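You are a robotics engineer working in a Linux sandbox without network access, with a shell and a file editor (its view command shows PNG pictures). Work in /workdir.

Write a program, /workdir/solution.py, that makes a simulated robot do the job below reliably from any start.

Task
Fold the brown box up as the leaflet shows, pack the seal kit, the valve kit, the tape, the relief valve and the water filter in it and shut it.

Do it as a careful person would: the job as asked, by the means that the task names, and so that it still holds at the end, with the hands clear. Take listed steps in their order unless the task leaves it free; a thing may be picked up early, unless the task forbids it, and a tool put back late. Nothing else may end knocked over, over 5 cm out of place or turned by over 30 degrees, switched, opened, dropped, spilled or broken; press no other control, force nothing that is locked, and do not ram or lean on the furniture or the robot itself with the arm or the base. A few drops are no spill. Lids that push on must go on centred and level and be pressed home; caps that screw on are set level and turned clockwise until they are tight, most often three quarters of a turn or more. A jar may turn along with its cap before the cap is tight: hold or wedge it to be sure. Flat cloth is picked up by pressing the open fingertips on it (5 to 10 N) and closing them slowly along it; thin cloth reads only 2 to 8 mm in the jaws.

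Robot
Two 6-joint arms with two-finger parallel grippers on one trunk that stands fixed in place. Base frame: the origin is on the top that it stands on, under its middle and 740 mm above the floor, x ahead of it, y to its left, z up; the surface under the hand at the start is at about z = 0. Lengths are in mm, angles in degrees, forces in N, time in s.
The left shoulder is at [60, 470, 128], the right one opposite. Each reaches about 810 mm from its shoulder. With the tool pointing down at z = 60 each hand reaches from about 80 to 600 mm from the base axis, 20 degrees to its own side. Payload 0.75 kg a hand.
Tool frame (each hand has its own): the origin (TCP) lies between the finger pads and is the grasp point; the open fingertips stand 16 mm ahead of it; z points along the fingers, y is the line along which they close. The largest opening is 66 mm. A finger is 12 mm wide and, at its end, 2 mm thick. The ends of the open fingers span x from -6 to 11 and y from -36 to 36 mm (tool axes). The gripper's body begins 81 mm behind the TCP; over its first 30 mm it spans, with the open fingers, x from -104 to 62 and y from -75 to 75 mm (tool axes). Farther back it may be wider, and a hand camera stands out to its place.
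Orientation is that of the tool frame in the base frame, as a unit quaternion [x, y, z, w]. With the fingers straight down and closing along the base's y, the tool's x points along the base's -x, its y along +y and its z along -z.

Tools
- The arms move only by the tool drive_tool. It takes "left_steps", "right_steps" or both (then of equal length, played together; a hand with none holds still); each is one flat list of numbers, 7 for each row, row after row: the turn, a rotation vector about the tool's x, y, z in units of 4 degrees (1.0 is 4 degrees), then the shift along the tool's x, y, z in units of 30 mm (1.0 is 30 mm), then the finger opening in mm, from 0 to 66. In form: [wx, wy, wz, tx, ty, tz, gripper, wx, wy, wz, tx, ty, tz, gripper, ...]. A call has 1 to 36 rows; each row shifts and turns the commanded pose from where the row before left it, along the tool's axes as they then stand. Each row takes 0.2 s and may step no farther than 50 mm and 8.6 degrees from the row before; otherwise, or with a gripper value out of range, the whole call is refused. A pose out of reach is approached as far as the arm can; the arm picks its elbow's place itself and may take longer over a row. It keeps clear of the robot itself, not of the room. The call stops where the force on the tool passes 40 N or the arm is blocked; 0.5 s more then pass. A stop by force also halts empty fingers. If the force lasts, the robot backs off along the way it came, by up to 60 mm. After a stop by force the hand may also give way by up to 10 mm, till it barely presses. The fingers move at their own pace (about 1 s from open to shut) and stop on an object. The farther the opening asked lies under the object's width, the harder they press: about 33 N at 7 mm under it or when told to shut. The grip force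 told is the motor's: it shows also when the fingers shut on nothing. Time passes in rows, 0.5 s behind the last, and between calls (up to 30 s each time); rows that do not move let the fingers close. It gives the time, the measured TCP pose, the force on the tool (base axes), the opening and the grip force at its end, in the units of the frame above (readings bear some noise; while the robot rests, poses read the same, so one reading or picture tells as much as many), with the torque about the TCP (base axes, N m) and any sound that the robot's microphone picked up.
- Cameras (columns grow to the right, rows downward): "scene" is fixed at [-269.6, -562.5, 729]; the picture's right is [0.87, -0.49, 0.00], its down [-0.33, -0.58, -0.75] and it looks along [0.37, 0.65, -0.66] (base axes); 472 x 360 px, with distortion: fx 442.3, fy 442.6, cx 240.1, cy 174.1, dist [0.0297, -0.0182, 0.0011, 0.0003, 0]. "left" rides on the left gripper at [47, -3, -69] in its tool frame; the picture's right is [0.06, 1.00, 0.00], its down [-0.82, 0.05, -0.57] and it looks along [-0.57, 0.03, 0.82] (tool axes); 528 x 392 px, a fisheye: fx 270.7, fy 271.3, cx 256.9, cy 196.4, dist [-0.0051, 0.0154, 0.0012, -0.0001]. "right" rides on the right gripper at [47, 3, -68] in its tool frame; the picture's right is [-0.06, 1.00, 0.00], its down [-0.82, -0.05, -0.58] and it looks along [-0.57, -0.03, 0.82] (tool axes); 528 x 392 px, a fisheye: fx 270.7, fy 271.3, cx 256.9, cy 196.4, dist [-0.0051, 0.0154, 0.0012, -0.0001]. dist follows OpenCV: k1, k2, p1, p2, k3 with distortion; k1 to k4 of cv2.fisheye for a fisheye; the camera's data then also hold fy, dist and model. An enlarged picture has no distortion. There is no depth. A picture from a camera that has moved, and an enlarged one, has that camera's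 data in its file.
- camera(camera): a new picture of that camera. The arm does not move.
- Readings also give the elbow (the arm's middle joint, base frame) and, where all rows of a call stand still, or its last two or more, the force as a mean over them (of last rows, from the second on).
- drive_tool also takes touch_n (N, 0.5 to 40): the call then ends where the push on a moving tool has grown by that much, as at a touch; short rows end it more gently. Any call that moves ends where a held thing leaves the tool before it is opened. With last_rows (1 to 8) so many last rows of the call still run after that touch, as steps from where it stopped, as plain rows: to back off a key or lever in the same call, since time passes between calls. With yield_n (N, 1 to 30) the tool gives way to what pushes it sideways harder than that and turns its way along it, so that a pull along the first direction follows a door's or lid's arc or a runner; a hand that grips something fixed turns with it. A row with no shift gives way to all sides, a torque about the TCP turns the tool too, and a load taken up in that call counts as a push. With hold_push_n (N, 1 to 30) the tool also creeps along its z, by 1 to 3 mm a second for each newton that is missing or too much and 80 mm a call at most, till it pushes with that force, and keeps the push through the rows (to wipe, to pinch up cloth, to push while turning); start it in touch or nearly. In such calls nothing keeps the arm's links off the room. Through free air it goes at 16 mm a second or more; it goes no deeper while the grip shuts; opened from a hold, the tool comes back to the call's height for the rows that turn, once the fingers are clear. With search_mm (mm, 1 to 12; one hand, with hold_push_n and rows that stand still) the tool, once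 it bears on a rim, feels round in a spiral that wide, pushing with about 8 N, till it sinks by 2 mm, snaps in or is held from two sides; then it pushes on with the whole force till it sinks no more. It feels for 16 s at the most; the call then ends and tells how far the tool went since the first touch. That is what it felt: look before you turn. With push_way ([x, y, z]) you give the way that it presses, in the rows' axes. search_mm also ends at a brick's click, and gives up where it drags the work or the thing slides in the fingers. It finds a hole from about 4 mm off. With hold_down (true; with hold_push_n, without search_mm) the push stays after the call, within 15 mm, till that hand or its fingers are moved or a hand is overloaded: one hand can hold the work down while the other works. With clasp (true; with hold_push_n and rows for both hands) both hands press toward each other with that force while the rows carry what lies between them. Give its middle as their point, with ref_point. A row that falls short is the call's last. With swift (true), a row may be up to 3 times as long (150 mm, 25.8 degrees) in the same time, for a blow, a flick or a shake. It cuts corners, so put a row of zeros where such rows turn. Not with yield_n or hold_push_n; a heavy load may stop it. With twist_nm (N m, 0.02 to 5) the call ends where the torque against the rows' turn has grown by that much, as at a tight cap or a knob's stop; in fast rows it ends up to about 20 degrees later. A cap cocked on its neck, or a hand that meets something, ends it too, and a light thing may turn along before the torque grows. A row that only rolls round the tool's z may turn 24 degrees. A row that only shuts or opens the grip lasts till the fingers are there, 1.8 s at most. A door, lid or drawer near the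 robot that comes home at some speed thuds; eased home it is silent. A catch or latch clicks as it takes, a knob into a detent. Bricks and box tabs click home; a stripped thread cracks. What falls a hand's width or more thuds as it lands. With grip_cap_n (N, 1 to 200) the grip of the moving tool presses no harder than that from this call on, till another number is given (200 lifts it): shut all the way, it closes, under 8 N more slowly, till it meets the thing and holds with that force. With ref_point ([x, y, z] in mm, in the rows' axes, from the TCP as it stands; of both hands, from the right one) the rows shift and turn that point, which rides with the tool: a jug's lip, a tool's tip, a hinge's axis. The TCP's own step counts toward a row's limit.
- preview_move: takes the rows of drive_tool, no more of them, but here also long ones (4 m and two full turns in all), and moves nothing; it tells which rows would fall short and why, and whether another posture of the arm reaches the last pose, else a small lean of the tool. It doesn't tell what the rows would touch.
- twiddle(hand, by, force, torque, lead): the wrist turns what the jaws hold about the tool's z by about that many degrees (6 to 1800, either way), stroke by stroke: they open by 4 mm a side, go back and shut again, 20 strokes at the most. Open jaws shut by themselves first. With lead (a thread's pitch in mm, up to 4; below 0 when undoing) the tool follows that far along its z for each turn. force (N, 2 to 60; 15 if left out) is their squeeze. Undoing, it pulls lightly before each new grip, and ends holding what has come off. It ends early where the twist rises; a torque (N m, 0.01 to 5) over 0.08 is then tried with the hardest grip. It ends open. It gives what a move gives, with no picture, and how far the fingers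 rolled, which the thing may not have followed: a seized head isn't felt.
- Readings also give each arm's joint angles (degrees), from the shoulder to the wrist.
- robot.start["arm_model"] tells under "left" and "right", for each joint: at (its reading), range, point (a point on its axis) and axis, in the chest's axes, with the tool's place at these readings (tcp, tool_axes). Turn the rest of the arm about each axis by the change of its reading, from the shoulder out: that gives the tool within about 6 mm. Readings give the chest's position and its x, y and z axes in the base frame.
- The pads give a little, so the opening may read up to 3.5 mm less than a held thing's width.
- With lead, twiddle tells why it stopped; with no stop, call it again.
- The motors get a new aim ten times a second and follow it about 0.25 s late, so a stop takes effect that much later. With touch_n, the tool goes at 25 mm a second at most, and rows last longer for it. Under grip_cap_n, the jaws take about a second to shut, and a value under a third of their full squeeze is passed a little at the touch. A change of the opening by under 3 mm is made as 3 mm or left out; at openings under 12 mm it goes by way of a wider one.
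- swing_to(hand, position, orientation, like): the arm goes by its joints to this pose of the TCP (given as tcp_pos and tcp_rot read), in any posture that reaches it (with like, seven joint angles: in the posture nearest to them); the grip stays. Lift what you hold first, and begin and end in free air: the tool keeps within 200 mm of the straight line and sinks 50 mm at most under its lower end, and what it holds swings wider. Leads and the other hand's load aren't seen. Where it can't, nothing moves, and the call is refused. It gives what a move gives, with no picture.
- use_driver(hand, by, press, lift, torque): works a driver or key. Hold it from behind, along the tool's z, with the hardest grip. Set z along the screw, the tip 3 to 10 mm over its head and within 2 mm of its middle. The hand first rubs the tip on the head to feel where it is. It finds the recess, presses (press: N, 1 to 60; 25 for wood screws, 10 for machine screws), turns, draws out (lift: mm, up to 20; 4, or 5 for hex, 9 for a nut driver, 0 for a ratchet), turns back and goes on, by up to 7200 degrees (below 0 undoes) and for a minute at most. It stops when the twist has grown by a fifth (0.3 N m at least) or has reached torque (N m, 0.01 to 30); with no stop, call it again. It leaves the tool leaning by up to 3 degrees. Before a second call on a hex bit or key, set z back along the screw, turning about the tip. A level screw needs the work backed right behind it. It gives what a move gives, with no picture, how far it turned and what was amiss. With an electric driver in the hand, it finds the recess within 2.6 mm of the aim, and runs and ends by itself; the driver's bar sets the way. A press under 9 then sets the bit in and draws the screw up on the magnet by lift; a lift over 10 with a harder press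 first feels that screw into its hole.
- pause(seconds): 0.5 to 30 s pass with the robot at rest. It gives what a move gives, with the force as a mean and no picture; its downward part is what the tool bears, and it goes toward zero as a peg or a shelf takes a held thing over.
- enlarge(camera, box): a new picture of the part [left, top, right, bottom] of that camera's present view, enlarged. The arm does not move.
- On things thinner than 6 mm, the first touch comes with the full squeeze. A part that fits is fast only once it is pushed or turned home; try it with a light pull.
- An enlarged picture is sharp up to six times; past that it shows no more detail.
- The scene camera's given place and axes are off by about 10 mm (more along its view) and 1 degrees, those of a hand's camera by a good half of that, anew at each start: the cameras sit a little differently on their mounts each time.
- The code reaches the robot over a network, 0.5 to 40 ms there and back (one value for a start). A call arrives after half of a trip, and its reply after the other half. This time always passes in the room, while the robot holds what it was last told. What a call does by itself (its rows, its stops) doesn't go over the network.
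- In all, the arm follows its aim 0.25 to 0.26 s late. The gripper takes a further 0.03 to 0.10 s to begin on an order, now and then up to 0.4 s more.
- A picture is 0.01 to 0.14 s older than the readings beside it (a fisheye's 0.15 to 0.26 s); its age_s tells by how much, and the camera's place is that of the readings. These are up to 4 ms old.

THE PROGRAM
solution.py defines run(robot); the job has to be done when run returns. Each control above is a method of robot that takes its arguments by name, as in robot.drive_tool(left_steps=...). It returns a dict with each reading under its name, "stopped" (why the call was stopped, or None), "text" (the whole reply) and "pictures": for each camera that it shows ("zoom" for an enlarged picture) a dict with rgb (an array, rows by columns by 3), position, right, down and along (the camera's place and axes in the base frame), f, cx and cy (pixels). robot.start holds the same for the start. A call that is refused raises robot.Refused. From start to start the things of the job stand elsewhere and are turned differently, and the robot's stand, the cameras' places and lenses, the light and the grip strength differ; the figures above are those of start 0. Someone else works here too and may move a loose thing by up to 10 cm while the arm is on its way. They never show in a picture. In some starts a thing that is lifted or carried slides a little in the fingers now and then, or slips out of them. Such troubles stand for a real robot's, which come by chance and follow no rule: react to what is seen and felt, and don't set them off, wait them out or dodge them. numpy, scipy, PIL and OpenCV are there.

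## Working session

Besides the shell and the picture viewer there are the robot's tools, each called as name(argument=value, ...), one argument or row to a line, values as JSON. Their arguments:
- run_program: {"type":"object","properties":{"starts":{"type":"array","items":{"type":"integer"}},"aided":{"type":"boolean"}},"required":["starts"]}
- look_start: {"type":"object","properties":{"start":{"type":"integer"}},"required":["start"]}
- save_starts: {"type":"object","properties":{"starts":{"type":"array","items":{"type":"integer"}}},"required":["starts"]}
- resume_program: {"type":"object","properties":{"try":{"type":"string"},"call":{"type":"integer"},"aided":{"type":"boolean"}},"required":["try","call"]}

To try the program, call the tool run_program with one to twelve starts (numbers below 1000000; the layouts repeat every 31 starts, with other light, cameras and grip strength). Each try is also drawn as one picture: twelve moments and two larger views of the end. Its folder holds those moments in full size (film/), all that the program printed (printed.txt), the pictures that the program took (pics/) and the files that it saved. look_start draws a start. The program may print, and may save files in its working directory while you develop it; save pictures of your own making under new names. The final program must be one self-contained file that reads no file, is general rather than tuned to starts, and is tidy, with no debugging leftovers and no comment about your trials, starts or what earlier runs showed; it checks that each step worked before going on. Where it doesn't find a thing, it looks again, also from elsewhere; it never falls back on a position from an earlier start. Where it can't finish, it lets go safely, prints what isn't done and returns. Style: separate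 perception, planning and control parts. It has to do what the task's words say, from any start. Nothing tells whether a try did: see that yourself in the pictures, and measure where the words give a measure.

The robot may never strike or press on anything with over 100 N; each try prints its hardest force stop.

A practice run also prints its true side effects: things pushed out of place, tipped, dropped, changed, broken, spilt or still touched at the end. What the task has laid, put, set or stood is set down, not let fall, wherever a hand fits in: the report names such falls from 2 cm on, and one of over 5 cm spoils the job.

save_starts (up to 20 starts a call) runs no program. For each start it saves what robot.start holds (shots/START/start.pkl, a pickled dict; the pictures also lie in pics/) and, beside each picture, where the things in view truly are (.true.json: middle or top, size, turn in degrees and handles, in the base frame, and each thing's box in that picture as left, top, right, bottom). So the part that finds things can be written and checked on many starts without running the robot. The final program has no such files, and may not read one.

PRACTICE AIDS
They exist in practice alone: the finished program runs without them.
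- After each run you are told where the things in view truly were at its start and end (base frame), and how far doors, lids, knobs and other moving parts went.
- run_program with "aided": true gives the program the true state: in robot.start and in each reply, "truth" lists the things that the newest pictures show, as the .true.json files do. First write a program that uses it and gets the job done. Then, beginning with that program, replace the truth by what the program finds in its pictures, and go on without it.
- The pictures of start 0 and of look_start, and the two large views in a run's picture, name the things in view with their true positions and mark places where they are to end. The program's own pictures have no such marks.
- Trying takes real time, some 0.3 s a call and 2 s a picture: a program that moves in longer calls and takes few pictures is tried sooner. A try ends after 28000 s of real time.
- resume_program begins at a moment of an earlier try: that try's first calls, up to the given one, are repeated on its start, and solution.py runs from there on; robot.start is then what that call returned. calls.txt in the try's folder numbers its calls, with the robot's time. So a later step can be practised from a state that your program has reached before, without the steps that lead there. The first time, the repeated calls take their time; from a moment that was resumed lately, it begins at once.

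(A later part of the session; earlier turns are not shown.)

```bash
cd /workdir && cat src/b_models.py dev/dbg.py dry.py
```

```text
# Balls (x, y, z, radius) that cover the hand's body in the tool frame, and one finger's at gap 0.
BODY_BALLS = np.array(
    [(0, y, -95, 22) for y in (-58, -29, 0, 29, 58)]
    + [(50, 0, -74, 14), (30, 0, -82, 12), (-82, 0, -103, 27), (-62, 0, -115, 24),
       (-35, 0, -110, 18), (-3, 0, -130, 27), (0, 0, -165, 35), (0, 0, -200, 38)], float)
FINGER_BALLS = np.array(
    [(3 - back / 22 + side * spread, 0.75 + 0.255 * min(back, 55), 16 - back, radius)
     for back, spread, radius in ((3, 3, 3), (9, 4, 4), (17, 4.5, 5.5), (28, 6.5, 7), (42, 9, 9),
                                  (56, 13, 11), (70, 14, 11), (86, 8, 12))
     for side in (-1, 1)])
LINK_BALLS = 12


def arm_balls(kinematics, q, gap, load=None):
    """Centres and radii of balls that cover the fingers, the hand, its load and the arm, in this order."""
    finger = FINGER_BALLS + vec(0, gap / 2, 0, 0)
    held = [(x * (load.size[0] / 2 - 8), y * (load.size[1] / 2 - 8), 11, 10)
            for x in (-1, -0.5, 0, 0.5, 1) for y in (-1, 1)] if load else []
    hand = np.vstack([finger, finger * vec(1, -1, 1, 1), BODY_BALLS, *held])
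    elbow, wrist, tcp, tool, _ = kinematics.links(q)
    elbow, wrist = elbow[..., None, :], wrist[..., None, :]
    along = np.linspace(0.15, 1, 6)[:, None]
    centres = np.concatenate([tcp[..., None, :] + hand[:, :3] @ np.swapaxes(tool, -1, -2),
                              wrist + along * (elbow - wrist),
                              elbow + along * (kinematics.shoulder - elbow)], -2)
    return centres, np.r_[hand[:, 3], np.full(6, 34.0), np.full(6, 45.0)]


CARD = 3.0          # thickness of the card


@dataclass(frozen=True)
class Panel:
    """A rigid part of the blank, in the flat blank's frame: x to its right, y toward its lid."""
    parent: str
    hinge: tuple            # a point of its crease
    outward: tuple          # direction from the crease across the panel
    outline: tuple

    @property
    def axis(self):
        return vec(self.outward[1], -self.outward[0], 0)

    @property
    def moment(self):
        """What it takes to fold the crease, in N mm."""
        return 1.7 * np.ptp(np.array(self.outline) @ self.axis[:2])

    @cached_property
    def ring(self):
        """Points all round it, half way through the card."""
        corners = np.c_[self.outline, np.full(len(self.outline), CARD / 2)]
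        return np.vstack([np.linspace(start, end, 1 + int(np.linalg.norm(end - start) / 30), endpoint=False)
                          for start, end in zip(corners, np.roll(corners, -1, 0))])

    def spot(self, out, along, z=0.0):
        """A point so far out from the crease and along it; z is 0 on the outer face."""
        return vec(*self.hinge, z) + out * vec(*self.outward, 0) + along * self.axis

    def width(self, along):
        outs = np.arange(1, 160, 0.5)
        return outs[(outline_distance(self.outline, self.spot(outs[:, None], along)) > 0).argmax()] - 0.25


def make_panels():
    def whole(half):
        return tuple(half) + tuple((-x, y) for x, y in reversed(half))

    panels = {
        "base": Panel("", (0, 0), (0, 1), whole([(106.5, -81.5), (106.5, 81.5)])),
        "front": Panel("base", (0, -81.5), (0, -1), whole([(108, -134.6), (108, -81.5)])),
        "rim": Panel("front", (0, -134.6), (0, -1), whole([(103.5, -141.5), (103.5, -134.6)])),
        "inner": Panel("rim", (0, -141.5), (0, -1), whole(
            [(41.5, -192.1), (44, -195.1), (73.5, -195.1), (76.5, -192.1), (100.3, -192.1),
             (103.4, -141.5)])),
        "back": Panel("base", (0, 81.5), (0, 1), whole([(106.2, 81.5), (106.2, 134.6)])),
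        "lid": Panel("back", (0, 134.6), (0, 1), whole([(102.3, 134.6), (102.3, 287.7)])),
        "flap": Panel("lid", (0, 287.7), (0, 1), whole([(96.5, 287.7), (85, 332)])),
    }
    side = [(106.5, -78.5), (159.5, -78.5), (159.5, 78.5), (106.5, 78.5)]
    ear = [(110, 78.5), (157.5, 78.5), (157.5, 118.3), (147.5, 137.7), (110, 137.7)]
    wing = [(102.3, 141.2), (111, 143), (119.3, 148.3), (128.3, 158), (137.8, 172.5), (146.6, 190),
            (146.6, 263.3), (102.3, 280.6)]
    for name, s in (("right", 1), ("left", -1)):
        panels[f"{name} side"] = Panel(
            "base", (s * 106.5, 0), (s, 0), tuple((s * x, y) for x, y in side))
        panels[f"{name} wing"] = Panel(
            "lid", (s * 102.3, 215), (s, 0), tuple((s * x, y) for x, y in wing))
        for end, e in (("back", 1), ("front", -1)):
            panels[f"{name} {end} ear"] = Panel(
                f"{name} side", (s * 134, e * 78.5), (0, e), tuple((s * x, e * y) for x, y in ear))
    return panels


PANELS = make_panels()
HINGES = [name for name in PANELS if name != "base"]
STANDING = [name for name in HINGES if "side" in name or "ear" in name]
FRONT = ["front", "rim", "inner"]
SLOTS = [((s * 40.3, -77.3), (s * 77.2, -77.3), (s * 77.2, -72.7), (s * 40.3, -72.7)) for s in (1, -1)]


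def outline_distance(outline, points):
    """Distance of points in a plane from a polygon's border, negative inside."""
    start = np.array(outline)
    step = np.roll(start, -1, 0) - start
    dx, dy = points[..., None, 0] - start[:, 0], points[..., None, 1] - start[:, 1]
    share = np.clip((dx * step[:, 0] + dy * step[:, 1]) / (step ** 2).sum(1), 0, 1)
    distance = np.hypot(dx - share * step[:, 0], dy - share * step[:, 1]).min(-1)
    crossed = ((dy < 0) != (dy < step[:, 1])) & ((dx * step[:, 1] - dy * step[:, 0]) * step[:, 1] < 0)
    return np.where(crossed.sum(-1) % 2, -distance, distance)


@dataclass(frozen=True)
class Placed:
    """Something that stands on the table."""
    x: float
    y: float
    yaw: float

    @property
    def axes(self):
        return turn(Z, self.yaw)

    def at(self, x, y, z):
        """A point of its own frame, in the base frame."""
        return vec(self.x, self.y, 0) + self.axes @ vec(x, y, z)

    def local(self, points):
        return (points - vec(self.x, self.y, 0)) @ self.axes

    def carrying(self, place):
        """A place in its own frame, in the base frame."""
        return Placed(*self.at(place.x, place.y, 0)[:2], self.yaw + place.yaw)

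    def within(self, place):
        return Placed(*self.local(place.at(0, 0, 0))[:2], place.yaw - self.yaw)

    def off(self, other):
        """How far it stands from another place; a degree counts as two mm."""
        return np.linalg.norm([self.x - other.x, self.y - other.y, 2 * wrap(self.yaw - other.yaw)])


@dataclass(frozen=True)
class Box(Placed):
    """Where the box stands, how far each crease is folded and how far its front is tipped up."""
    angles: dict = field(default_factory=lambda: dict.fromkeys(HINGES, 0.0))
    tip: float = 0.0
    z: float = 0.0

    @property
    def lid_slope(self):
        """0 for a lid that lies open and flat, 180 for a shut one."""
        return self.angles["back"] + self.angles["lid"]

    def folded(self, angles):
        return replace(self, angles={**self.angles, **angles})

    def tipped(self, by, about):
        """The box rocked on the crease of the panel `about`."""
        crease = vec(*PANELS[about].hinge, CARD / 2)
        box = replace(self, tip=self.tip + by)
        return box.moved(self.point(about, crease) - box.point(about, crease))

    def moved(self, shift):
        return replace(self, x=self.x + shift[0], y=self.y + shift[1], z=self.z + shift[2])

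    @cached_property
    def frames(self):
        """For each panel the rotation and shift from the flat blank's frame to the base frame."""
        pivot, tipped = vec(*PANELS["back"].hinge, CARD / 2), self.axes @ turn(X, -self.tip)
        frames = {"base": (tipped, self.at(*pivot) + self.z * Z - tipped @ pivot)}
        for name in HINGES:
            panel = PANELS[name]
            rotation, shift = frames[panel.parent]
            own = rotation @ turn(panel.axis, self.angles[name])
            frames[name] = own, shift + (rotation - own) @ vec(*panel.hinge, CARD / 2)
        return frames

    def point(self, panel, flat):
        """Where a point of the flat blank is now."""
        rotation, shift = self.frames[panel]
        return flat @ rotation.T + shift

    def directions(self, panel):
        """Away from the panel's crease, and out of its inner face."""
        rotation = self.frames[panel][0]
        return rotation @ vec(*PANELS[panel].outward, 0), rotation[:, 2]

    def distance(self, points, panels=PANELS):
        """Distance of points from the card."""
        nearest = np.full(points.shape[:-1], 1e3)
        for name in panels:
            rotation, shift = self.frames[name]
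            corners = np.array(PANELS[name].outline)
            low, high = vec(*corners.min(0), 0), vec(*corners.max(0), CARD)
            nearest = np.minimum(nearest, block_distance((points - shift) @ rotation, low, high))
        return nearest


def block_distance(points, low, high):
    beyond = np.maximum(low - points, points - high)
    return np.sqrt((np.maximum(beyond, 0) ** 2).sum(-1)) + np.minimum(beyond.max(-1), 0)


@dataclass(frozen=True)
class Spare:
    """A thing to pack: its length, width and height, and where it goes in the box's frame."""
    size: tuple
    berth: Placed


SPARES = {
    "seal kit": Spare((70, 45, 20), Placed(-53, 29, 90)),
    "valve kit": Spare((70, 45, 20), Placed(53, 29, 90)),
    "tape": Spare((52, 52, 18), Placed(-12, -35, 90)),
    "relief valve": Spare((56, 24, 21), Placed(51, -32, 0)),
    "water filter": Spare((60, 24, 21), Placed(0, 36, 90)),
}
LEAFLET = vec(210, 96, 262)     # half width, half depth and height of the leaflet on its stand
LEAFLET_TOP = 52.0              # how far behind the stand's middle its top edge leans
BOARD = vec(110, 150, 12)       # half width, half depth and height of the board
LOAD = vec(88, 128, 36)         # and of the spares on it

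import pickle,time,os,traceback,builtins
np.set_printoptions(precision=1,suppress=True,linewidth=200)
VIEWS=[]; T={}; LOG=[]; CALLS=[0]; CELL=[None]; PICS=[]; SEEN=[]
def note(*a):
    with open('out.txt','a') as f: builtins.print(*a,file=f)
def _truth(r):
    if 'truth' in r: SEEN[:]=[t['name'].replace('brown box ','') for t in r['truth']]
    for t in r.get('truth',[]): T[t['name'].replace('brown box ','')]=t
_call=Link.call
def _dcall(self,name,**k):
    r=_call(self,name,**k); CALLS[0]+=1; _truth(r); c=CELL[0]
    if 'left_tcp_pos' in r:
        extra=[l for l in r['text'].split('\n') if l and not l.startswith(('time','left_','right_','chest','left joints','right joints','stops so far'))]
        if extra and 'DRY' not in globals(): note('  !',[e[:230] for e in extra])
        if c and name=='drive_tool': LOG.append({h:(a.read_joints(),a.kinematics.inverse(*a.commanded,a.q),a.lead.copy(),a.aim.force,a.kinematics.weight_levers(a.q),len(k.get(h+'_steps',[]))//7,a.read('wrist_force')) for h,a in c.arms.items()})
    return r
Link.call=_dcall
def _wrapview(f):
    def g(self,*a,**k):
        v=f(self,*a,**k); d=dict(v.__dict__,maps={}); d['rgb']=np.round(v.rgb*np.minimum(1,255/np.maximum(v.rgb.max(-1,keepdims=True),1))).astype(np.uint8); b=self.room.box
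        PICS.append((d,(b.x,b.y,b.yaw,dict(b.angles)),dict(T),list(SEEN),CALLS[0])); return v
    return g
Cell.look=_wrapview(Cell.look); Cell.zoom=_wrapview(Cell.zoom)
NAMES={'front':'front wall','rim':'wall top','inner':'inner wall','back':'back wall','flap':'lid flap','left wing':'left lid wing','right wing':'right lid wing'}
def true_angles(): return {n:T[NAMES.get(n,n)]['now'] for n in HINGES if NAMES.get(n,n) in T}
def true_box():
    b=T['brown box']; return Box(*b['centre'][:2],b['yaw']).folded(true_angles())
def short(n): return ''.join(w[0] for w in n.split()) if ' ' in n else n
def state():
    if 'brown box' not in T: return ''
    b=T['brown box']
    return f"[{b['centre'][0]:.0f} {b['centre'][1]:.0f} {b['yaw']:.0f}"+(f" t{b['tilt']}" if b.get('tilt') else '')+"] "+' '.join(f"{short(n)}{'=' if NAMES.get(n,n) in SEEN else '~'}{a:.0f}" for n,a in true_angles().items() if abs(a)>.5 and not(true_angles().get('inner',0)>85 and n in STANDING+FRONT and abs(a-90)<3))
def show(arm,tag='',only=None):
    c=CELL[0]; B=c.box; s=state()
    if only: s=' '.join(w for w in s.split() if w[0] in '[-0123456789t' or w.replace('~','=').split('=')[0] in only.split())
    f=lambda v:' '.join(f'{x:.1f}' for x in v)
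    note(f"{str(tag):6} #{CALLS[0]} {arm.hand[0]} ({f(B.local(arm.pose(arm.aim.contact).point))}) e({f(arm.miss()@B.axes)}) F({' '.join(f'{x:.0f}' for x in vec(*arm.read('wrist_force'))@B.axes)}) g{arm.read('finger_gap'):.0f}",s)
def key(r): return '_'.join(f'{v:.0f}' for v in r['left_tcp_pos']+r['right_tcp_pos'])
def _plain(o):
    if type(o).__module__==Box.__module__: return {'__c':type(o).__name__,'d':{k:_plain(v) for k,v in o.__dict__.items() if k not in('link','front','back','frames','maps')}}
    if isinstance(o,dict): return {k:_plain(v) for k,v in o.items()}
    if isinstance(o,list): return [_plain(v) for v in o]
    return o
def _live(o):
    if isinstance(o,dict) and '__c' in o:
        x=object.__new__(globals()[o['__c']]); x.__dict__.update({k:_live(v) for k,v in o['d'].items()}); return x
    if isinstance(o,dict): return {k:_live(v) for k,v in o.items()}
    if isinstance(o,list): return [_live(v) for v in o]
    return o
def checkpoint(c,name):
    r=c.link.call('pause',seconds=0.5); note('CHECKPOINT',name,'call',CALLS[0],'t',r['time'],state())
    os.makedirs('/tmp/ck',exist_ok=True)
    pickle.dump((name,CALLS[0],_plain(c),c.front.hand,dict(T),np.r_[r['left_tcp_pos'],r['right_tcp_pos'],r['time']]),open(f"/tmp/ck/{r['time']:.1f}_{key(r)}.pkl",'wb'))
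def restore(robot):
    import glob
    r=robot.start; k=np.r_[r['time'],r['left_tcp_pos'],r['right_tcp_pos']]
    f=min(glob.glob('/tmp/ck/*.pkl'),key=lambda f:np.abs(np.array([float(x) for x in f[8:-4].split('_')])-k).sum()-1e-6*os.path.getmtime(f))
    name,CALLS[0],p,fh,t,_=pickle.load(open(f,'rb')); T.update(t); c=_live(p); c.link=Link(robot)
    for a in c.arms.values(): a.link=c.link; c.link.arms.append(a); a.load=None
    c.scene.maps={}; c.front=c.arms[fh]; c.back=c.other(c.front); note('RESUMED',name,f,k); return c,name
def aided_room(c):
    for n,a in(('box leaflet','leaflet'),('spares board','board')):
        if n in T: setattr(c.room,a,Placed(*T[n]['centre'][:2],T[n]['yaw']))
    if c.room.leaflet is None and abs(wrap(c.box.yaw))<90: c.room.leaflet=Placed(385,85,-90)
def run(robot):
    t=time.time(); _truth(robot.start)
    try:
        if robot.start['time']<1: c,name=Cell(robot),None
        else: c,name=restore(robot)
        CELL[0]=c; exp(c,name)
    except Exception: note('EXC',' < '.join(f'{f.name}:{f.lineno}' for f in traceback.extract_tb(__import__('sys').exc_info()[2])[::-1]),traceback.format_exc().strip().split(chr(10))[-1])
    finally:
        pickle.dump((LOG,PICS),open('log.pkl','wb')); note('real',round(time.time()-t),'cpu',round(time.process_time()),state())
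def setup(c):
    c.get_ready(); c.off=vec(c.box.x,c.box.y,c.box.yaw)-vec(*T['brown box']['centre'][:2],T['brown box']['yaw']) if T else None
    note('ready',c.off,*[(a,vec(*astuple(getattr(c.room,a)))-(vec(*T[n]['centre'][:2],T[n]['yaw']) if n in T else 0)) for n,a in(('box leaflet','leaflet'),('spares board','board'))])
    checkpoint(c,'cal')
def trace(t): note('TROUBLE',f'#{CALLS[0]}',str(t)[:90],'|',' < '.join(f.name for f in traceback.extract_tb(t.__traceback__)[:0:-1]),state())
from dataclasses import astuple
def inst():
    if 'DRY' in globals(): return int(os.environ.get('I',0))
    for i in range(99):
        try: os.mkdir(f'/tmp/inst/{i}'); note('instance',i); return i
        except FileExistsError: pass
_measure=Cell.measure
USE_TRUTH=False
def _dmeasure(c,doubtful=(),loose=(),*a,**k):
    if 'DRY' in globals(): return
    r=_measure(c,doubtful,loose,*a,**k); b=c.box; ta=true_angles()
    if not T: return note(f"meas #{CALLS[0]} t{c.link.readings['time']:.0f}",vec(b.x,b.y,b.yaw),*[f"{short(n)} {b.angles[n]:.0f}" for n in (*doubtful,*loose)])
    d=vec(b.x,b.y,b.yaw)-vec(*T['brown box']['centre'][:2],T['brown box']['yaw'])-c.off; d[2]=wrap(d[2])
    note(f"meas #{CALLS[0]} t{c.link.readings['time']:.0f}",d,*[f"{short(n)} {b.angles[n]:.0f}/{ta.get(n,-99):.0f}" for n in (*doubtful,*loose)])
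    bad={n:ta[n] for n in (*doubtful,*loose) if NAMES.get(n,n) in SEEN and abs(ta[n]-b.angles[n])>6}
    if USE_TRUTH and bad: note('  BAD',bad); c.room.box=b.folded(bad)
    return r
Cell.measure=_dmeasure
def go(c,at,upto=99):
    if at is None: setup(c)
    j=Job(c); first=0 if at in(None,'cal') else int(at[1:])+1 if at[0]=='s' else 99
    for i,(what,f,d) in enumerate(j.steps()):
        if first<=i<=upto: j.attempt(f,d); checkpoint(c,f's{i}')
    return j
def peek(c,arm,tag,at=(0,-40,30),w=380,only=None):
    c.zoom(c.box.at(*at),w); show(arm,tag,only)
def why(c,arm,m,box=None,spared=()):
    P=Planner(arm,c.room); box=box or c.box; out=[]
    for q,aim in zip(arm.joints_for(m),m):
        ce,ra=arm.balls(q,aim.gap or 0); nf=2*len(FINGER_BALLS)
        box=aim.box or box; oc,orr=c.other(arm).balls()
        d={'other':(cdist(ce,oc)-orr).min(1)-5-ra,'thing':c.room.things_distance(ce)-ra,'room':c.room.distance(ce)-ra,'plinth':(c.room.plinth_distance(ce)-ra)[:-LINK_BALLS],'box':np.r_[box.distance(ce[:nf],spared)+8,box.distance(ce[nf:])]-ra,'table':np.r_[np.full(nf,99),ce[nf:,2]]-ra}
        k=min(d,key=lambda k:d[k].min()); e=P.ease(q[None])[0]
        out.append((f"{k}{d[k].argmin()}:{d[k].min():.0f}" if d[k].min()<18 else '.')+(f"/e{e:.0f}" if e<-2 else ''))
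    note('why',arm.hand[0],*out)
_ts=Job.take_stand
def _dts(self,styles,motion,spots,press,boxes,spared,*a):
    if os.environ.get('WHY'):
        for s in styles[:int(os.environ['WHY'])]:
            for arm in(self.cell.back,self.cell.front): why(self.cell,arm,motion(s),boxes[0])
    return _ts(self,styles,motion,spots,press,boxes,spared,*a)
Job.take_stand=_dts
_ch=Cell.choose
def _dch(c,arm,styles,motion,spared=()):
    if os.environ.get('CH'):
        for s in styles[:int(os.environ['CH'])]: note(s); why(c,arm,motion(s),None,spared)
    return _ch(c,arm,styles,motion,spared)
Cell.choose=_dch
import sys,os
exec(open('/workdir/dev/off.py').read())
exec(compile(open('/workdir/solution.py').read(),'/workdir/solution.py','exec'))
_d='/tmp/dry'+os.environ.get('D',''); os.makedirs(_d,exist_ok=True); os.chdir(_d)
class R:
    class Refused(Exception): pass
    def __init__(s,st):
        s.start=st; s.r=dict(st); s.K={h:Kinematics(st['arm_model'][h],vec(*st['chest position'])) for h in('left','right')}; s.c={}
    def put(s,h,p,Rm,q=None):
        K=s.K[h]; s.c[h]=p,Rm; q=K.inverse(p,Rm,np.array(q or s.r[h+'_joint angles'])[K.REAL_JOINTS]*K.signs); q=q+Arm.SAG*(K.weight_levers(q)@Arm.WEIGHTS); p,Rm=K.forward(q)
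        s.r[h+'_tcp_pos']=list(p); s.r[h+'_tcp_rot']=list(Rotation.from_matrix(Rm).as_quat()); s.r[h+'_joint angles']=list(np.insert(q*K.signs,2,0))
    def out(s,t=0): s.r['time']+=t+.5; return dict(s.r,text='click click',stopped=None)
    def drive_tool(s,**k):
        n=0
        for h in('left','right'):
            for i,w in enumerate(np.reshape(k.get(h+'_steps',[]),(-1,7))):
                assert np.linalg.norm(w[:3])*4<8.6 and np.linalg.norm(w[3:6])*30<50
                p,Rm=s.c[h]; s.put(h,p+Rm@w[3:6]*30,Rm@from_rotvec(w[:3]*4)); s.r[h+'_finger_gap']=max(w[6],MING[0]); n=i+1
        return s.out(n*.2)
    def swing_to(s,hand,position,orientation,like=None):
        s.put(hand,np.array(position),Rotation.from_quat(orientation).as_matrix(),like); return s.out(1)
    def pause(s,**k): return s.out()
    def camera(s,camera): return {'pictures':s.start['pictures']}
    def enlarge(s,**k): return {'pictures':{'zoom':s.start['pictures']['scene']}}
def _ready(c):
    c.room.box=box=true_box(); aided_room(c); c.back,c.front=sorted(c.arms.values(),key=lambda arm:-box.local(arm.kinematics.shoulder)[1])
    c.room.doubt=25
    for a in c.arms.values(): a.swing(Planner(a,c.room).raised(a.q,30))
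    c.rest(); n=len(c.view_blank()); c.rest(); c.room.doubt=0
    if n<10: note('EXC views',n)
Cell.get_ready=_ready
def _find(c,name,*a):
    t=T[name]; return a[1] if a and c.room.holds(a[1]) else Placed(*t['centre'][:2],t['yaw']+(0 if 'kit' in name else 90))
Cell.find_spare=Cell.spot_spare=_find
if not os.path.exists('/tmp/layouts.pkl'): pickle.dump({k:{n:l[0][1] for n,l in v.items()} for k,v in layouts().items()},open('/tmp/layouts.pkl','wb'))
LAY=pickle.load(open('/tmp/layouts.pkl','rb'))
for k,p in {2:(-190,-7,89),11:(-198,13,88),16:(-205,-22,95)}.items(): LAY[k]['box leaflet']=dict(name='box leaflet',centre=[*p[:2],130],yaw=p[2])
checkpoint=lambda c,n: note('CHECKPOINT',n,round(c.link.readings['time']))
DRY=True
_rb=Job.raise_back
def _drb(s): _rb(s); s.cell.room.box=s.box.folded({'back':float(os.environ.get('S',38)),'lid':float(os.environ.get('LID',13))}).moved(s.box.axes@Y*8)
Job.raise_back=_drb
MING=[5.5]; _pack=Job.pack
def _dpack(s,n): MING[0]=SPARES[n].size[1]; _pack(s,n); MING[0]=5.5
Job.pack=_dpack
for n in sys.argv[1:]:
    st,tr=shot(n); st['truth']=list(LAY[int(n)%31].values()); T.clear(); open('out.txt','w'); run(R(st))
    print('==',n,''.join(l[:200] for l in open('out.txt') if ' #' not in l or os.environ.get('V'))[-int(os.environ.get('L',1500)):])
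```

```bash
cd /workdir && ls runs | tail -9 && awk '/CHECKPOINT s11/{f=1} f' runs/062_start221/out.txt | cut -c1-200 | grep -v '^spot' | tail -90
```

```text
061_start49
062_start100
062_start105
062_start109
062_start120
062_start221
062_start245
062_start31
062_start49
meas #524 t798 [-0.7  2.6  0.8] back 46/42 lid 4/12
merit 13.1 (-1, 24)
swept  #526 l (-98.9 187.5 139.4) e(-6.9 -1.5 1.8) F(-11 0 4) g44 [195 35 -8] rim~80 inner=99 back=47 lid=16 flap=-3 lw=67
flat 0.0 19.1 #528 l (-93.9 191.3 136.8) e(-4.9 -1.6 2.4) F(-7 2 6) g0 [196 34 -9] rim~80 inner=99 back=34 lid=23 flap=-3 lw=68
TROUBLE #528 the left wing is not between the fingers | check_grip < fold_wing [196 34 -9] rim~80 inner=99 back=34 lid=23 flap=-3 lw=68
meas #538 t824 [-1.3  1.6  0.6] lid 6/12 lw 68/65
meas #543 t828 [-1.1  1.5  0.7]
meas #548 t832 [-0.9  0.8  1.1] back 47/42 lid 4/12
merit 11.6 (-1, 16)
swept  #550 l (-91.9 188.4 137.0) e(0.1 -0.3 -0.8) F(-2 3 -2) g44 [195 36 -9] rim~80 inner=99 back=42 lid=12 flap=-3 lw=118
flat 3.3 28.7 #552 l (-90.8 191.2 134.6) e(-1.8 -1.4 -0.1) F(-2 -0 1) g3 [195 35 -9] rim~80 inner=99 back=42 lid=10 flap=-3 lw=172
out    #554 l (-151.6 208.3 161.7) e(0.3 -0.5 0.6) F(2 -1 -4) g44 [195 35 -9] rim~80 inner=99 back=40 lid=11 flap~-3 lw=102
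meas #558 t850 [-1.3  1.3  0.7] lw 102/102 back 43/40 lid 5/11
CHECKPOINT s12 call 559 t 852.1 [195 35 -9] rim~80 inner=99 back=40 lid=11 flap~-3 lw=102
merit 12.3 6
  ! ['left hand out of reach, approached as far as the arm can: row 31 (row 31: joint 6 at its end (1 is at the shoulder); short by 6.0 mm and 2.0 degrees)']
grip   #564 l (133.9 201.5 126.7) e(-0.1 0.0 -2.7) F(0 1 2) g2 [195 34 -9] rim~80 inner=99 back=37 lid=11 flap=-3 lw~102
held   #566 l (88.3 181.3 146.8) e(-0.1 1.1 -1.5) F(8 -2 -1) g2 [193 35 -8] rim~80 inner=99 back=39 lid=9 flap=-4 rw=116 lw~102
off    #569 l (117.9 195.9 174.6) e(-0.8 0.1 -1.6) F(-0 -1 -3) g30 [193 35 -8] rim~80 inner=99 back=39 lid=10 flap=-4 rw=65 lw~102
merit 11.2 (1, 16)
  ! ['left hand out of reach, approached as far as the arm can: row 1 (row 1: joint 6 at its end (1 is at the shoulder); short by 9.0 mm and 1.0 degrees)']
swept  #572 l (99.1 200.0 123.1) e(7.1 4.8 -9.1) F(12 -0 -1) g44 [193 35 -8] rim~80 inner=99 back=38 lid=10 flap=-4 rw=115 lw~102
flat 3.0 28.5 #574 l (96.3 202.8 121.6) e(7.3 3.8 -7.3) F(7 -1 0) g3 [192 35 -8] rim~80 inner=99 back=35 lid=11 flap=-4 rw=172 lw~102
TROUBLE #574 the right wing is not between the fingers | check_grip < fold_wing [192 35 -8] rim~80 inner=99 back=35 lid=11 flap=-4 rw=172 lw~102
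meas #584 t902 [-1.2  2.4 -0. ] lid 10/9 rw 101/102
meas #590 t906 [-1.1  2.2  0.1]
meas #595 t911 [-1.   1.6  0.1] back 34/35 lid 10/9
merit 13.4 (1, 16)
swept  #598 l (88.1 206.2 119.8) e(-3.9 -1.1 -0.1) F(6 0 -1) g44 [193 36 -7] rim~80 inner=99 back=32 lid=9 flap=-4 rw=127 lw~102
flat 5.1 28.8 #600 l (86.2 208.9 116.6) e(-2.8 -1.9 0.3) F(2 -2 0) g5 [193 36 -7] rim~80 inner=99 back=32 lid=11 flap=-3 rw=172 lw~102
out    #602 l (152.3 229.3 139.6) e(0.5 -0.9 -1.0) F(-0 -1 -4) g44 [193 35 -7] rim~80 inner=99 back=31 lid=10 flap~-3 rw=104 lw~102
meas #606 t930 [-1.6  1.6  0.2] rw 103/104 back 31/31 lid 10/10
CHECKPOINT s13 call 607 t 931.4 [193 35 -7] rim~80 inner=99 back=31 lid=10 flap~-3 rw=104 lw~102
merit 15.1 (45, 3, 12)
grip   #610 l (46.1 265.9 146.0) e(1.1 -0.1 0.6) F(5 0 -0) g2 [192 35 -7] rim~80 inner=99 back=30 lid=9 flap=-2 rw=104 lw~102
held   #612 l (48.1 251.0 88.6) e(3.1 -5.1 -0.9) F(-5 4 2) g2 [192 35 -8] rim~80 inner=99 back=9 lid=12 flap=111 rw=103 lw~102
off    #615 l (58.3 227.1 184.7) e(3.4 -3.8 -0.6) F(-6 4 -3) g30 [192 35 -8] rim~80 inner=99 back=22 lid=12 flap=62 rw=103 lw~102
meas #619 t957 [0.2 7.1 0.2] lid 8/12
CHECKPOINT s14 call 622 t 964.7 [192 37 -8] rim=80 inner=99 back=21 lid=12 flap~62 rw~103 lw~102
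merit 16.0 -1
took   #628 r (-139.2 -214.6 15.4) e(-0.7 0.8 -0.6) F(-0 2 3) g44 [192 37 -8]
merit 6.1 1
meas #634 t988 [0.3 3.6 0.2]
put    #636 r (-51.8 34.2 7.8) e(1.2 5.2 0.8) F(-0 2 5) g44 [192 37 -8]
CHECKPOINT s15 call 640 t 995.8 [192 37 -8] rim=80 inner=99 back=21 lid~12 flap~62 rw~103 lw=102
merit 15.2 1
took   #646 r (-116.1 -310.0 13.7) e(-0.9 1.5 -2.3) F(-1 -0 3) g44 [192 37 -8]
merit 4.4 1
meas #652 t1017 [2.4 1.9 0.8]
put    #654 r (55.1 32.4 6.9) e(2.1 3.4 -0.1) F(1 2 2) g44 [192 37 -8]
CHECKPOINT s16 call 658 t 1025.0 [195 36 -8] rim=80 inner=99 back=21 lid~12 flap~62 rw=103 lw~102
merit 16.3 1
took   #664 r (-49.0 -188.6 13.7) e(-3.1 0.2 -2.3) F(-1 1 5) g50 [195 36 -8]
merit 17.1 1
meas #670 t1040 [0.8 0.4 0.6]
put    #672 r (-11.2 -31.0 9.9) e(0.8 4.0 2.9) F(1 1 6) g50 [195 36 -8]
CHECKPOINT s17 call 676 t 1047.2 [195 36 -8] rim=80 inner=99 back~21 lid~12 flap~62 rw~103 lw~102
merit 16.1 -1
took   #682 r (-17.6 -284.0 14.5) e(0.8 -0.5 -1.5) F(1 2 8) g23 [195 36 -8]
merit 8.4 1
meas #688 t1063 [-0.5 -0.2  0.6]
put    #690 r (53.2 -29.6 8.0) e(2.2 2.4 1.0) F(0 0 6) g23 [195 36 -8]
CHECKPOINT s18 call 694 t 1070.7 [195 36 -8] rim=80 inner=99 back=21 lid~12 flap=62 rw~103 lw~102
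merit 16.4 1
took   #700 r (54.4 -216.3 13.9) e(0.6 1.6 -2.1) F(0 1 1) g22 [195 36 -8]
merit 13.6 1
meas #706 t1088 [-0.5  0.1  0.5]
put    #708 r (-1.6 41.9 6.2) e(-1.6 5.9 -0.8) F(-0 -3 2) g22 [195 36 -8]
CHECKPOINT s19 call 712 t 1095.2 [195 36 -8] rim=80 inner=99 back=21 lid=12 flap~62 rw~103 lw~102
meas #717 t1101 [ 0.5 -1.5  0.7] back 25/21 lid 9/12
merit -84.4 (38, -1)
TROUBLE #717 the right hand has no room to work | choose < _dch < tuck_lid < shut [195 36 -8] rim=80 inner~99 back=21 lid=12 flap=62 rw=103 lw=102
meas #725 t1106 [ 1.3 -2.3  1.1] lid 12/12
meas #730 t1109 [ 1.3 -2.3  1.1] back 23/21 lid 12/12
merit -84.4 (38, -1)
TROUBLE #730 the right hand has no room to work | choose < _dch < tuck_lid < shut [195 36 -8] rim=80 inner~99 back=21 lid=12 flap=62 rw=103 lw=102
meas #738 t1114 [ 1.  -2.2  1. ] lid 13/12
meas #743 t1117 [ 1.1 -2.1  1. ] back 23/21 lid 13/12
merit -84.4 (38, -1)
TROUBLE #743 the right hand has no room to work | choose < _dch < tuck_lid < shut [195 36 -8] rim=80 inner~99 back=21 lid=12 flap=62 rw=103 lw=102
meas #751 t1122 [ 1.3 -2.1  1.1] lid 14/12
meas #756 t1125 [ 1.3 -2.2  1.1] back 22/21 lid 14/12
merit -84.4 (38, -1)
TROUBLE #756 the right hand has no room to work | choose < _dch < tuck_lid < shut [195 36 -8] rim=80 inner~99 back=21 lid=12 flap=62 rw=103 lw=102
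meas #764 t1130 [ 1.3 -2.2  1.1] lid 13/12
meas #769 t1133 [ 1.2 -2.1  1.1] back 23/21 lid 12/12
merit -84.4 (38, -1)
TROUBLE #769 the right hand has no room to work | choose < _dch < tuck_lid < shut [195 36 -8] rim=80 inner~99 back=21 lid=12 flap=62 rw=103 lw=102
EXC choose:1541 < _dch:2526 < tuck_lid:2273 < shut:2305 < attempt:2375 < go:2502 < exp:2529 < run:2471 <run_path>.Trouble: the right hand has no room to work
real 2345 cpu 109 [195 36 -8] rim=80 inner~99 back=21 lid=12 flap=62 rw=103 lw=102
```

```bash
cd /workdir && diff <(sed -n '/def tuck_lid/,/def slide_to/p' src/h_job.py) <(sed -n '/def tuck_lid/,/def slide_to/p' src_v3/h_job.py) | head -120
```

```text
19,20c19,20
<         style = cell.choose(presser, self.LOWERING_STYLES, lambda style: lowering_aims(lowering(), *style))
<         behind = 20 * self.box.axes @ Y + 22 * (self.box.lid_slope > 90) * Z
---
>         style = cell.choose(presser, list(itertools.product((1, -1), (10, 0))), lambda s: lowering_aims(lowering(), *s))
>         behind = 20 * self.box.axes @ Y + 22 * (self.box.angles["back"] + self.box.angles["lid"] > 90) * Z
48c48
<         if self.box.lid_slope < 167:
---
>         if self.box.angles["back"] + self.box.angles["lid"] < 167:
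51,54c51,53
<             style = cell.choose(presser, self.LOWERING_STYLES, lambda style: [home(style)])
<             cell.approach({presser: home(style).moved(65 * Z + 8 * self.box.axes @ Y)})
<             presser.shift(-40 * Z)
<         for push in (0, 5):
---
>             style = cell.choose(presser, ((1, 0), (-1, 0)), lambda style: [home(style)])
>             cell.approach({presser: home(style).moved(35 * Z)})
>         for push in (0, 5, 10):
60,61c59
<         presser.follow([presser.aim.moved(ZERO), presser.aim.backed(70)], 30)
<         cell.rest()
---
>         presser.follow([presser.aim.moved(ZERO), presser.aim.moved(80 * Z)], 30)
64c62
<         if self.box.lid_slope < 175:
---
>         if self.box.angles["lid"] < 86:
```

```bash
cd /workdir && cat dev/off.py && ls -t /tmp/ck | head -3 && ls /tmp/ck | wc -l && sed -n 60,140p src/a_geometry.py
```

```text
import sys,glob,pickle,json,time
sys.path.insert(0,'/workdir')
from mont import mont
for _f in sorted(glob.glob('/workdir/src/*.py')): exec(compile(open(_f).read(),_f,'exec'))
np.set_printoptions(precision=1,suppress=True,linewidth=200)
def shot(n):
    st=pickle.load(open(f'/workdir/shots/{n}/start.pkl','rb')); T={}
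    for f in glob.glob(f'/workdir/shots/{n}/pics/*.true.json'):
        d=json.load(open(f))
        for t in (d if isinstance(d,list) else d['things']): T[t['name']]=t
    return st,T
def bgr(v,s=1): return cv2.resize(np.clip(v.rgb[...,::-1],0,255).astype(np.uint8),None,fx=s,fy=s,interpolation=cv2.INTER_CUBIC)
def dots(im,px,c=(0,0,255),s=1,r=1):
    for u in np.reshape(px,(-1,2)):
        if np.abs(u).max()<3000: cv2.circle(im,(int(round((u[0]+.5)*s-.5)),int(round((u[1]+.5)*s-.5))),r,c,-1)
    return im
import os
SH=sorted(int(n) for n in os.listdir('/workdir/shots'))
def layouts():
    L={}
    for n in SH:
        _,T=shot(n)
        for k,t in T.items(): L.setdefault(n%31,{}).setdefault(k,[]).append((n,t))
    return L
def mkview(d):
    v=object.__new__(View); v.__dict__.update(d); v.rgb=d['rgb'].astype(np.float32); v.maps={}; return v
def data54(n):
    D=pickle.load(open(f'/workdir/runs/054_start{n}/views.pkl','rb'))
    return {k:([mkview(x) for x in v] if k=='cal' else mkview(v) if isinstance(v,dict) and 'rgb' in v else v) for k,v in D.items()}
1095.2_195_245_277_191_93_99.pkl
1070.7_195_245_277_239_10_92.pkl
1047.2_195_245_276_172_19_93.pkl
467
    k = np.array([[0, -axis[2], axis[1]], [axis[2], 0, -axis[0]], [-axis[1], axis[0], 0]])
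    degrees = np.asarray(degrees, float)[..., None, None]
    return np.eye(3) + sin(degrees) * k + (1 - cos(degrees)) * (k @ k)


def from_rotvec(degrees):
    return turn(unit(degrees), np.linalg.norm(degrees))


def to_rotvec(matrix):
    return np.degrees(Rotation.from_matrix(matrix).as_rotvec())


class Kinematics:
    """Closed-form kinematics of one arm. All methods take arrays of poses or joint angles."""

    REAL_JOINTS = [0, 1, 3, 4, 5, 6]

    def __init__(self, model, chest):
        points = np.array(model["point"]) + chest
        upper = points[3] - points[1]
        mirror = np.sign(model["axis"][0][2])
        self.signs = vec(mirror, 1, 1, mirror, 1, mirror)
        ahead = turn(Z, mirror * model["at"][0]) @ X
        self.shoulder = points[1]
        self.upper = np.linalg.norm(upper)
        self.crook = atan2(upper @ ahead, upper[2]) - model["at"][1]
        self.fore = np.linalg.norm(points[5] - points[3])
        self.hand = np.linalg.norm(np.array(model["tcp"]) + chest - points[5])
        self.low, self.high = np.array(model["range"])[self.REAL_JOINTS].T
        self.low[2] = self.crook + 12       # keeps the elbow from locking straight

    def links(self, q):
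        """Elbow, wrist, TCP, tool orientation and the six joint axes."""
        q1, q2, q3, q4, q5, q6 = np.moveaxis(np.asarray(q, float), -1, 0)
        waist = turn(Z, q1)
        forearm = waist @ turn(Y, q2 + q3) @ turn(Z, q4)
        tool = forearm @ turn(Y, q5) @ turn(Z, q6)
        elbow = self.shoulder + self.upper * (waist @ turn(Y, q2 + self.crook))[..., 2]
        wrist = elbow + self.fore * forearm[..., 2]
        axes = np.stack([waist[..., 2], waist[..., 1], waist[..., 1],
                         forearm[..., 2], forearm[..., 1], tool[..., 2]], -2)
        return elbow, wrist, wrist + self.hand * tool[..., 2], tool, axes

    def forward(self, q):
        return self.links(q)[2:4]

    def inverse(self, tcp, tool, near=None):
        """Joint angles, elbow up and straight if out of reach. `near` picks the wrist's posture."""
        to_wrist = tcp - self.hand * tool[..., 2] - self.shoulder
        span = np.linalg.norm(to_wrist, axis=-1)
        stretch = (span ** 2 - self.upper ** 2 - self.fore ** 2) / (2 * self.upper * self.fore)
        bend = np.degrees(np.arccos(np.clip(stretch, -1, 1)))
        q1 = atan2(to_wrist[..., 1], to_wrist[..., 0])
        q2 = (atan2(np.hypot(to_wrist[..., 0], to_wrist[..., 1]), to_wrist[..., 2]) - self.crook
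              - atan2(self.fore * sin(bend), self.upper + self.fore * cos(bend)))
        q3 = bend + self.crook
        rest = np.swapaxes(turn(Z, q1) @ turn(Y, q2 + q3), -1, -2) @ tool
        q = np.stack([q1, q2, q3, atan2(rest[..., 1, 2], rest[..., 0, 2]),
                      atan2(np.hypot(rest[..., 0, 2], rest[..., 1, 2]), rest[..., 2, 2]),
                      atan2(rest[..., 2, 1], -rest[..., 2, 0])], -1)
        if near is None:
            return q
        flipped = wrap(q * vec(1, 1, 1, 1, -1, 1) + vec(0, 0, 0, 180, 0, 180))
        return np.where(np.abs(wrap(q[..., 3:4] - near[3])) > 90, flipped, q)

    def room(self, q):
        """Degrees left to the nearest joint limit; negative out of reach."""
        return np.minimum(q - self.low, self.high - q).min(-1)

    def torques(self, q, point, force):
        """Joint torques (N m) that make the hand push with `force` at `point` (tool frame)."""
        elbow, wrist, tcp, tool, axes = self.links(q)
        pivots = np.array([self.shoulder, self.shoulder, elbow, wrist, wrist, wrist])
        return np.cross(axes, tcp + tool @ point - pivots) @ force / 1000

    def weight_levers(self, q):
        """Lever (m) of gravity about each joint for the upper arm, forearm, tool z and tool x."""
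        elbow, wrist, _, tool, axes = self.links(q)
        parts = np.array([elbow - self.shoulder, wrist - elbow, 100 * tool[:, 2], 100 * tool[:, 0]])
        return axes @ np.cross(parts, -Z).T / 1000
```

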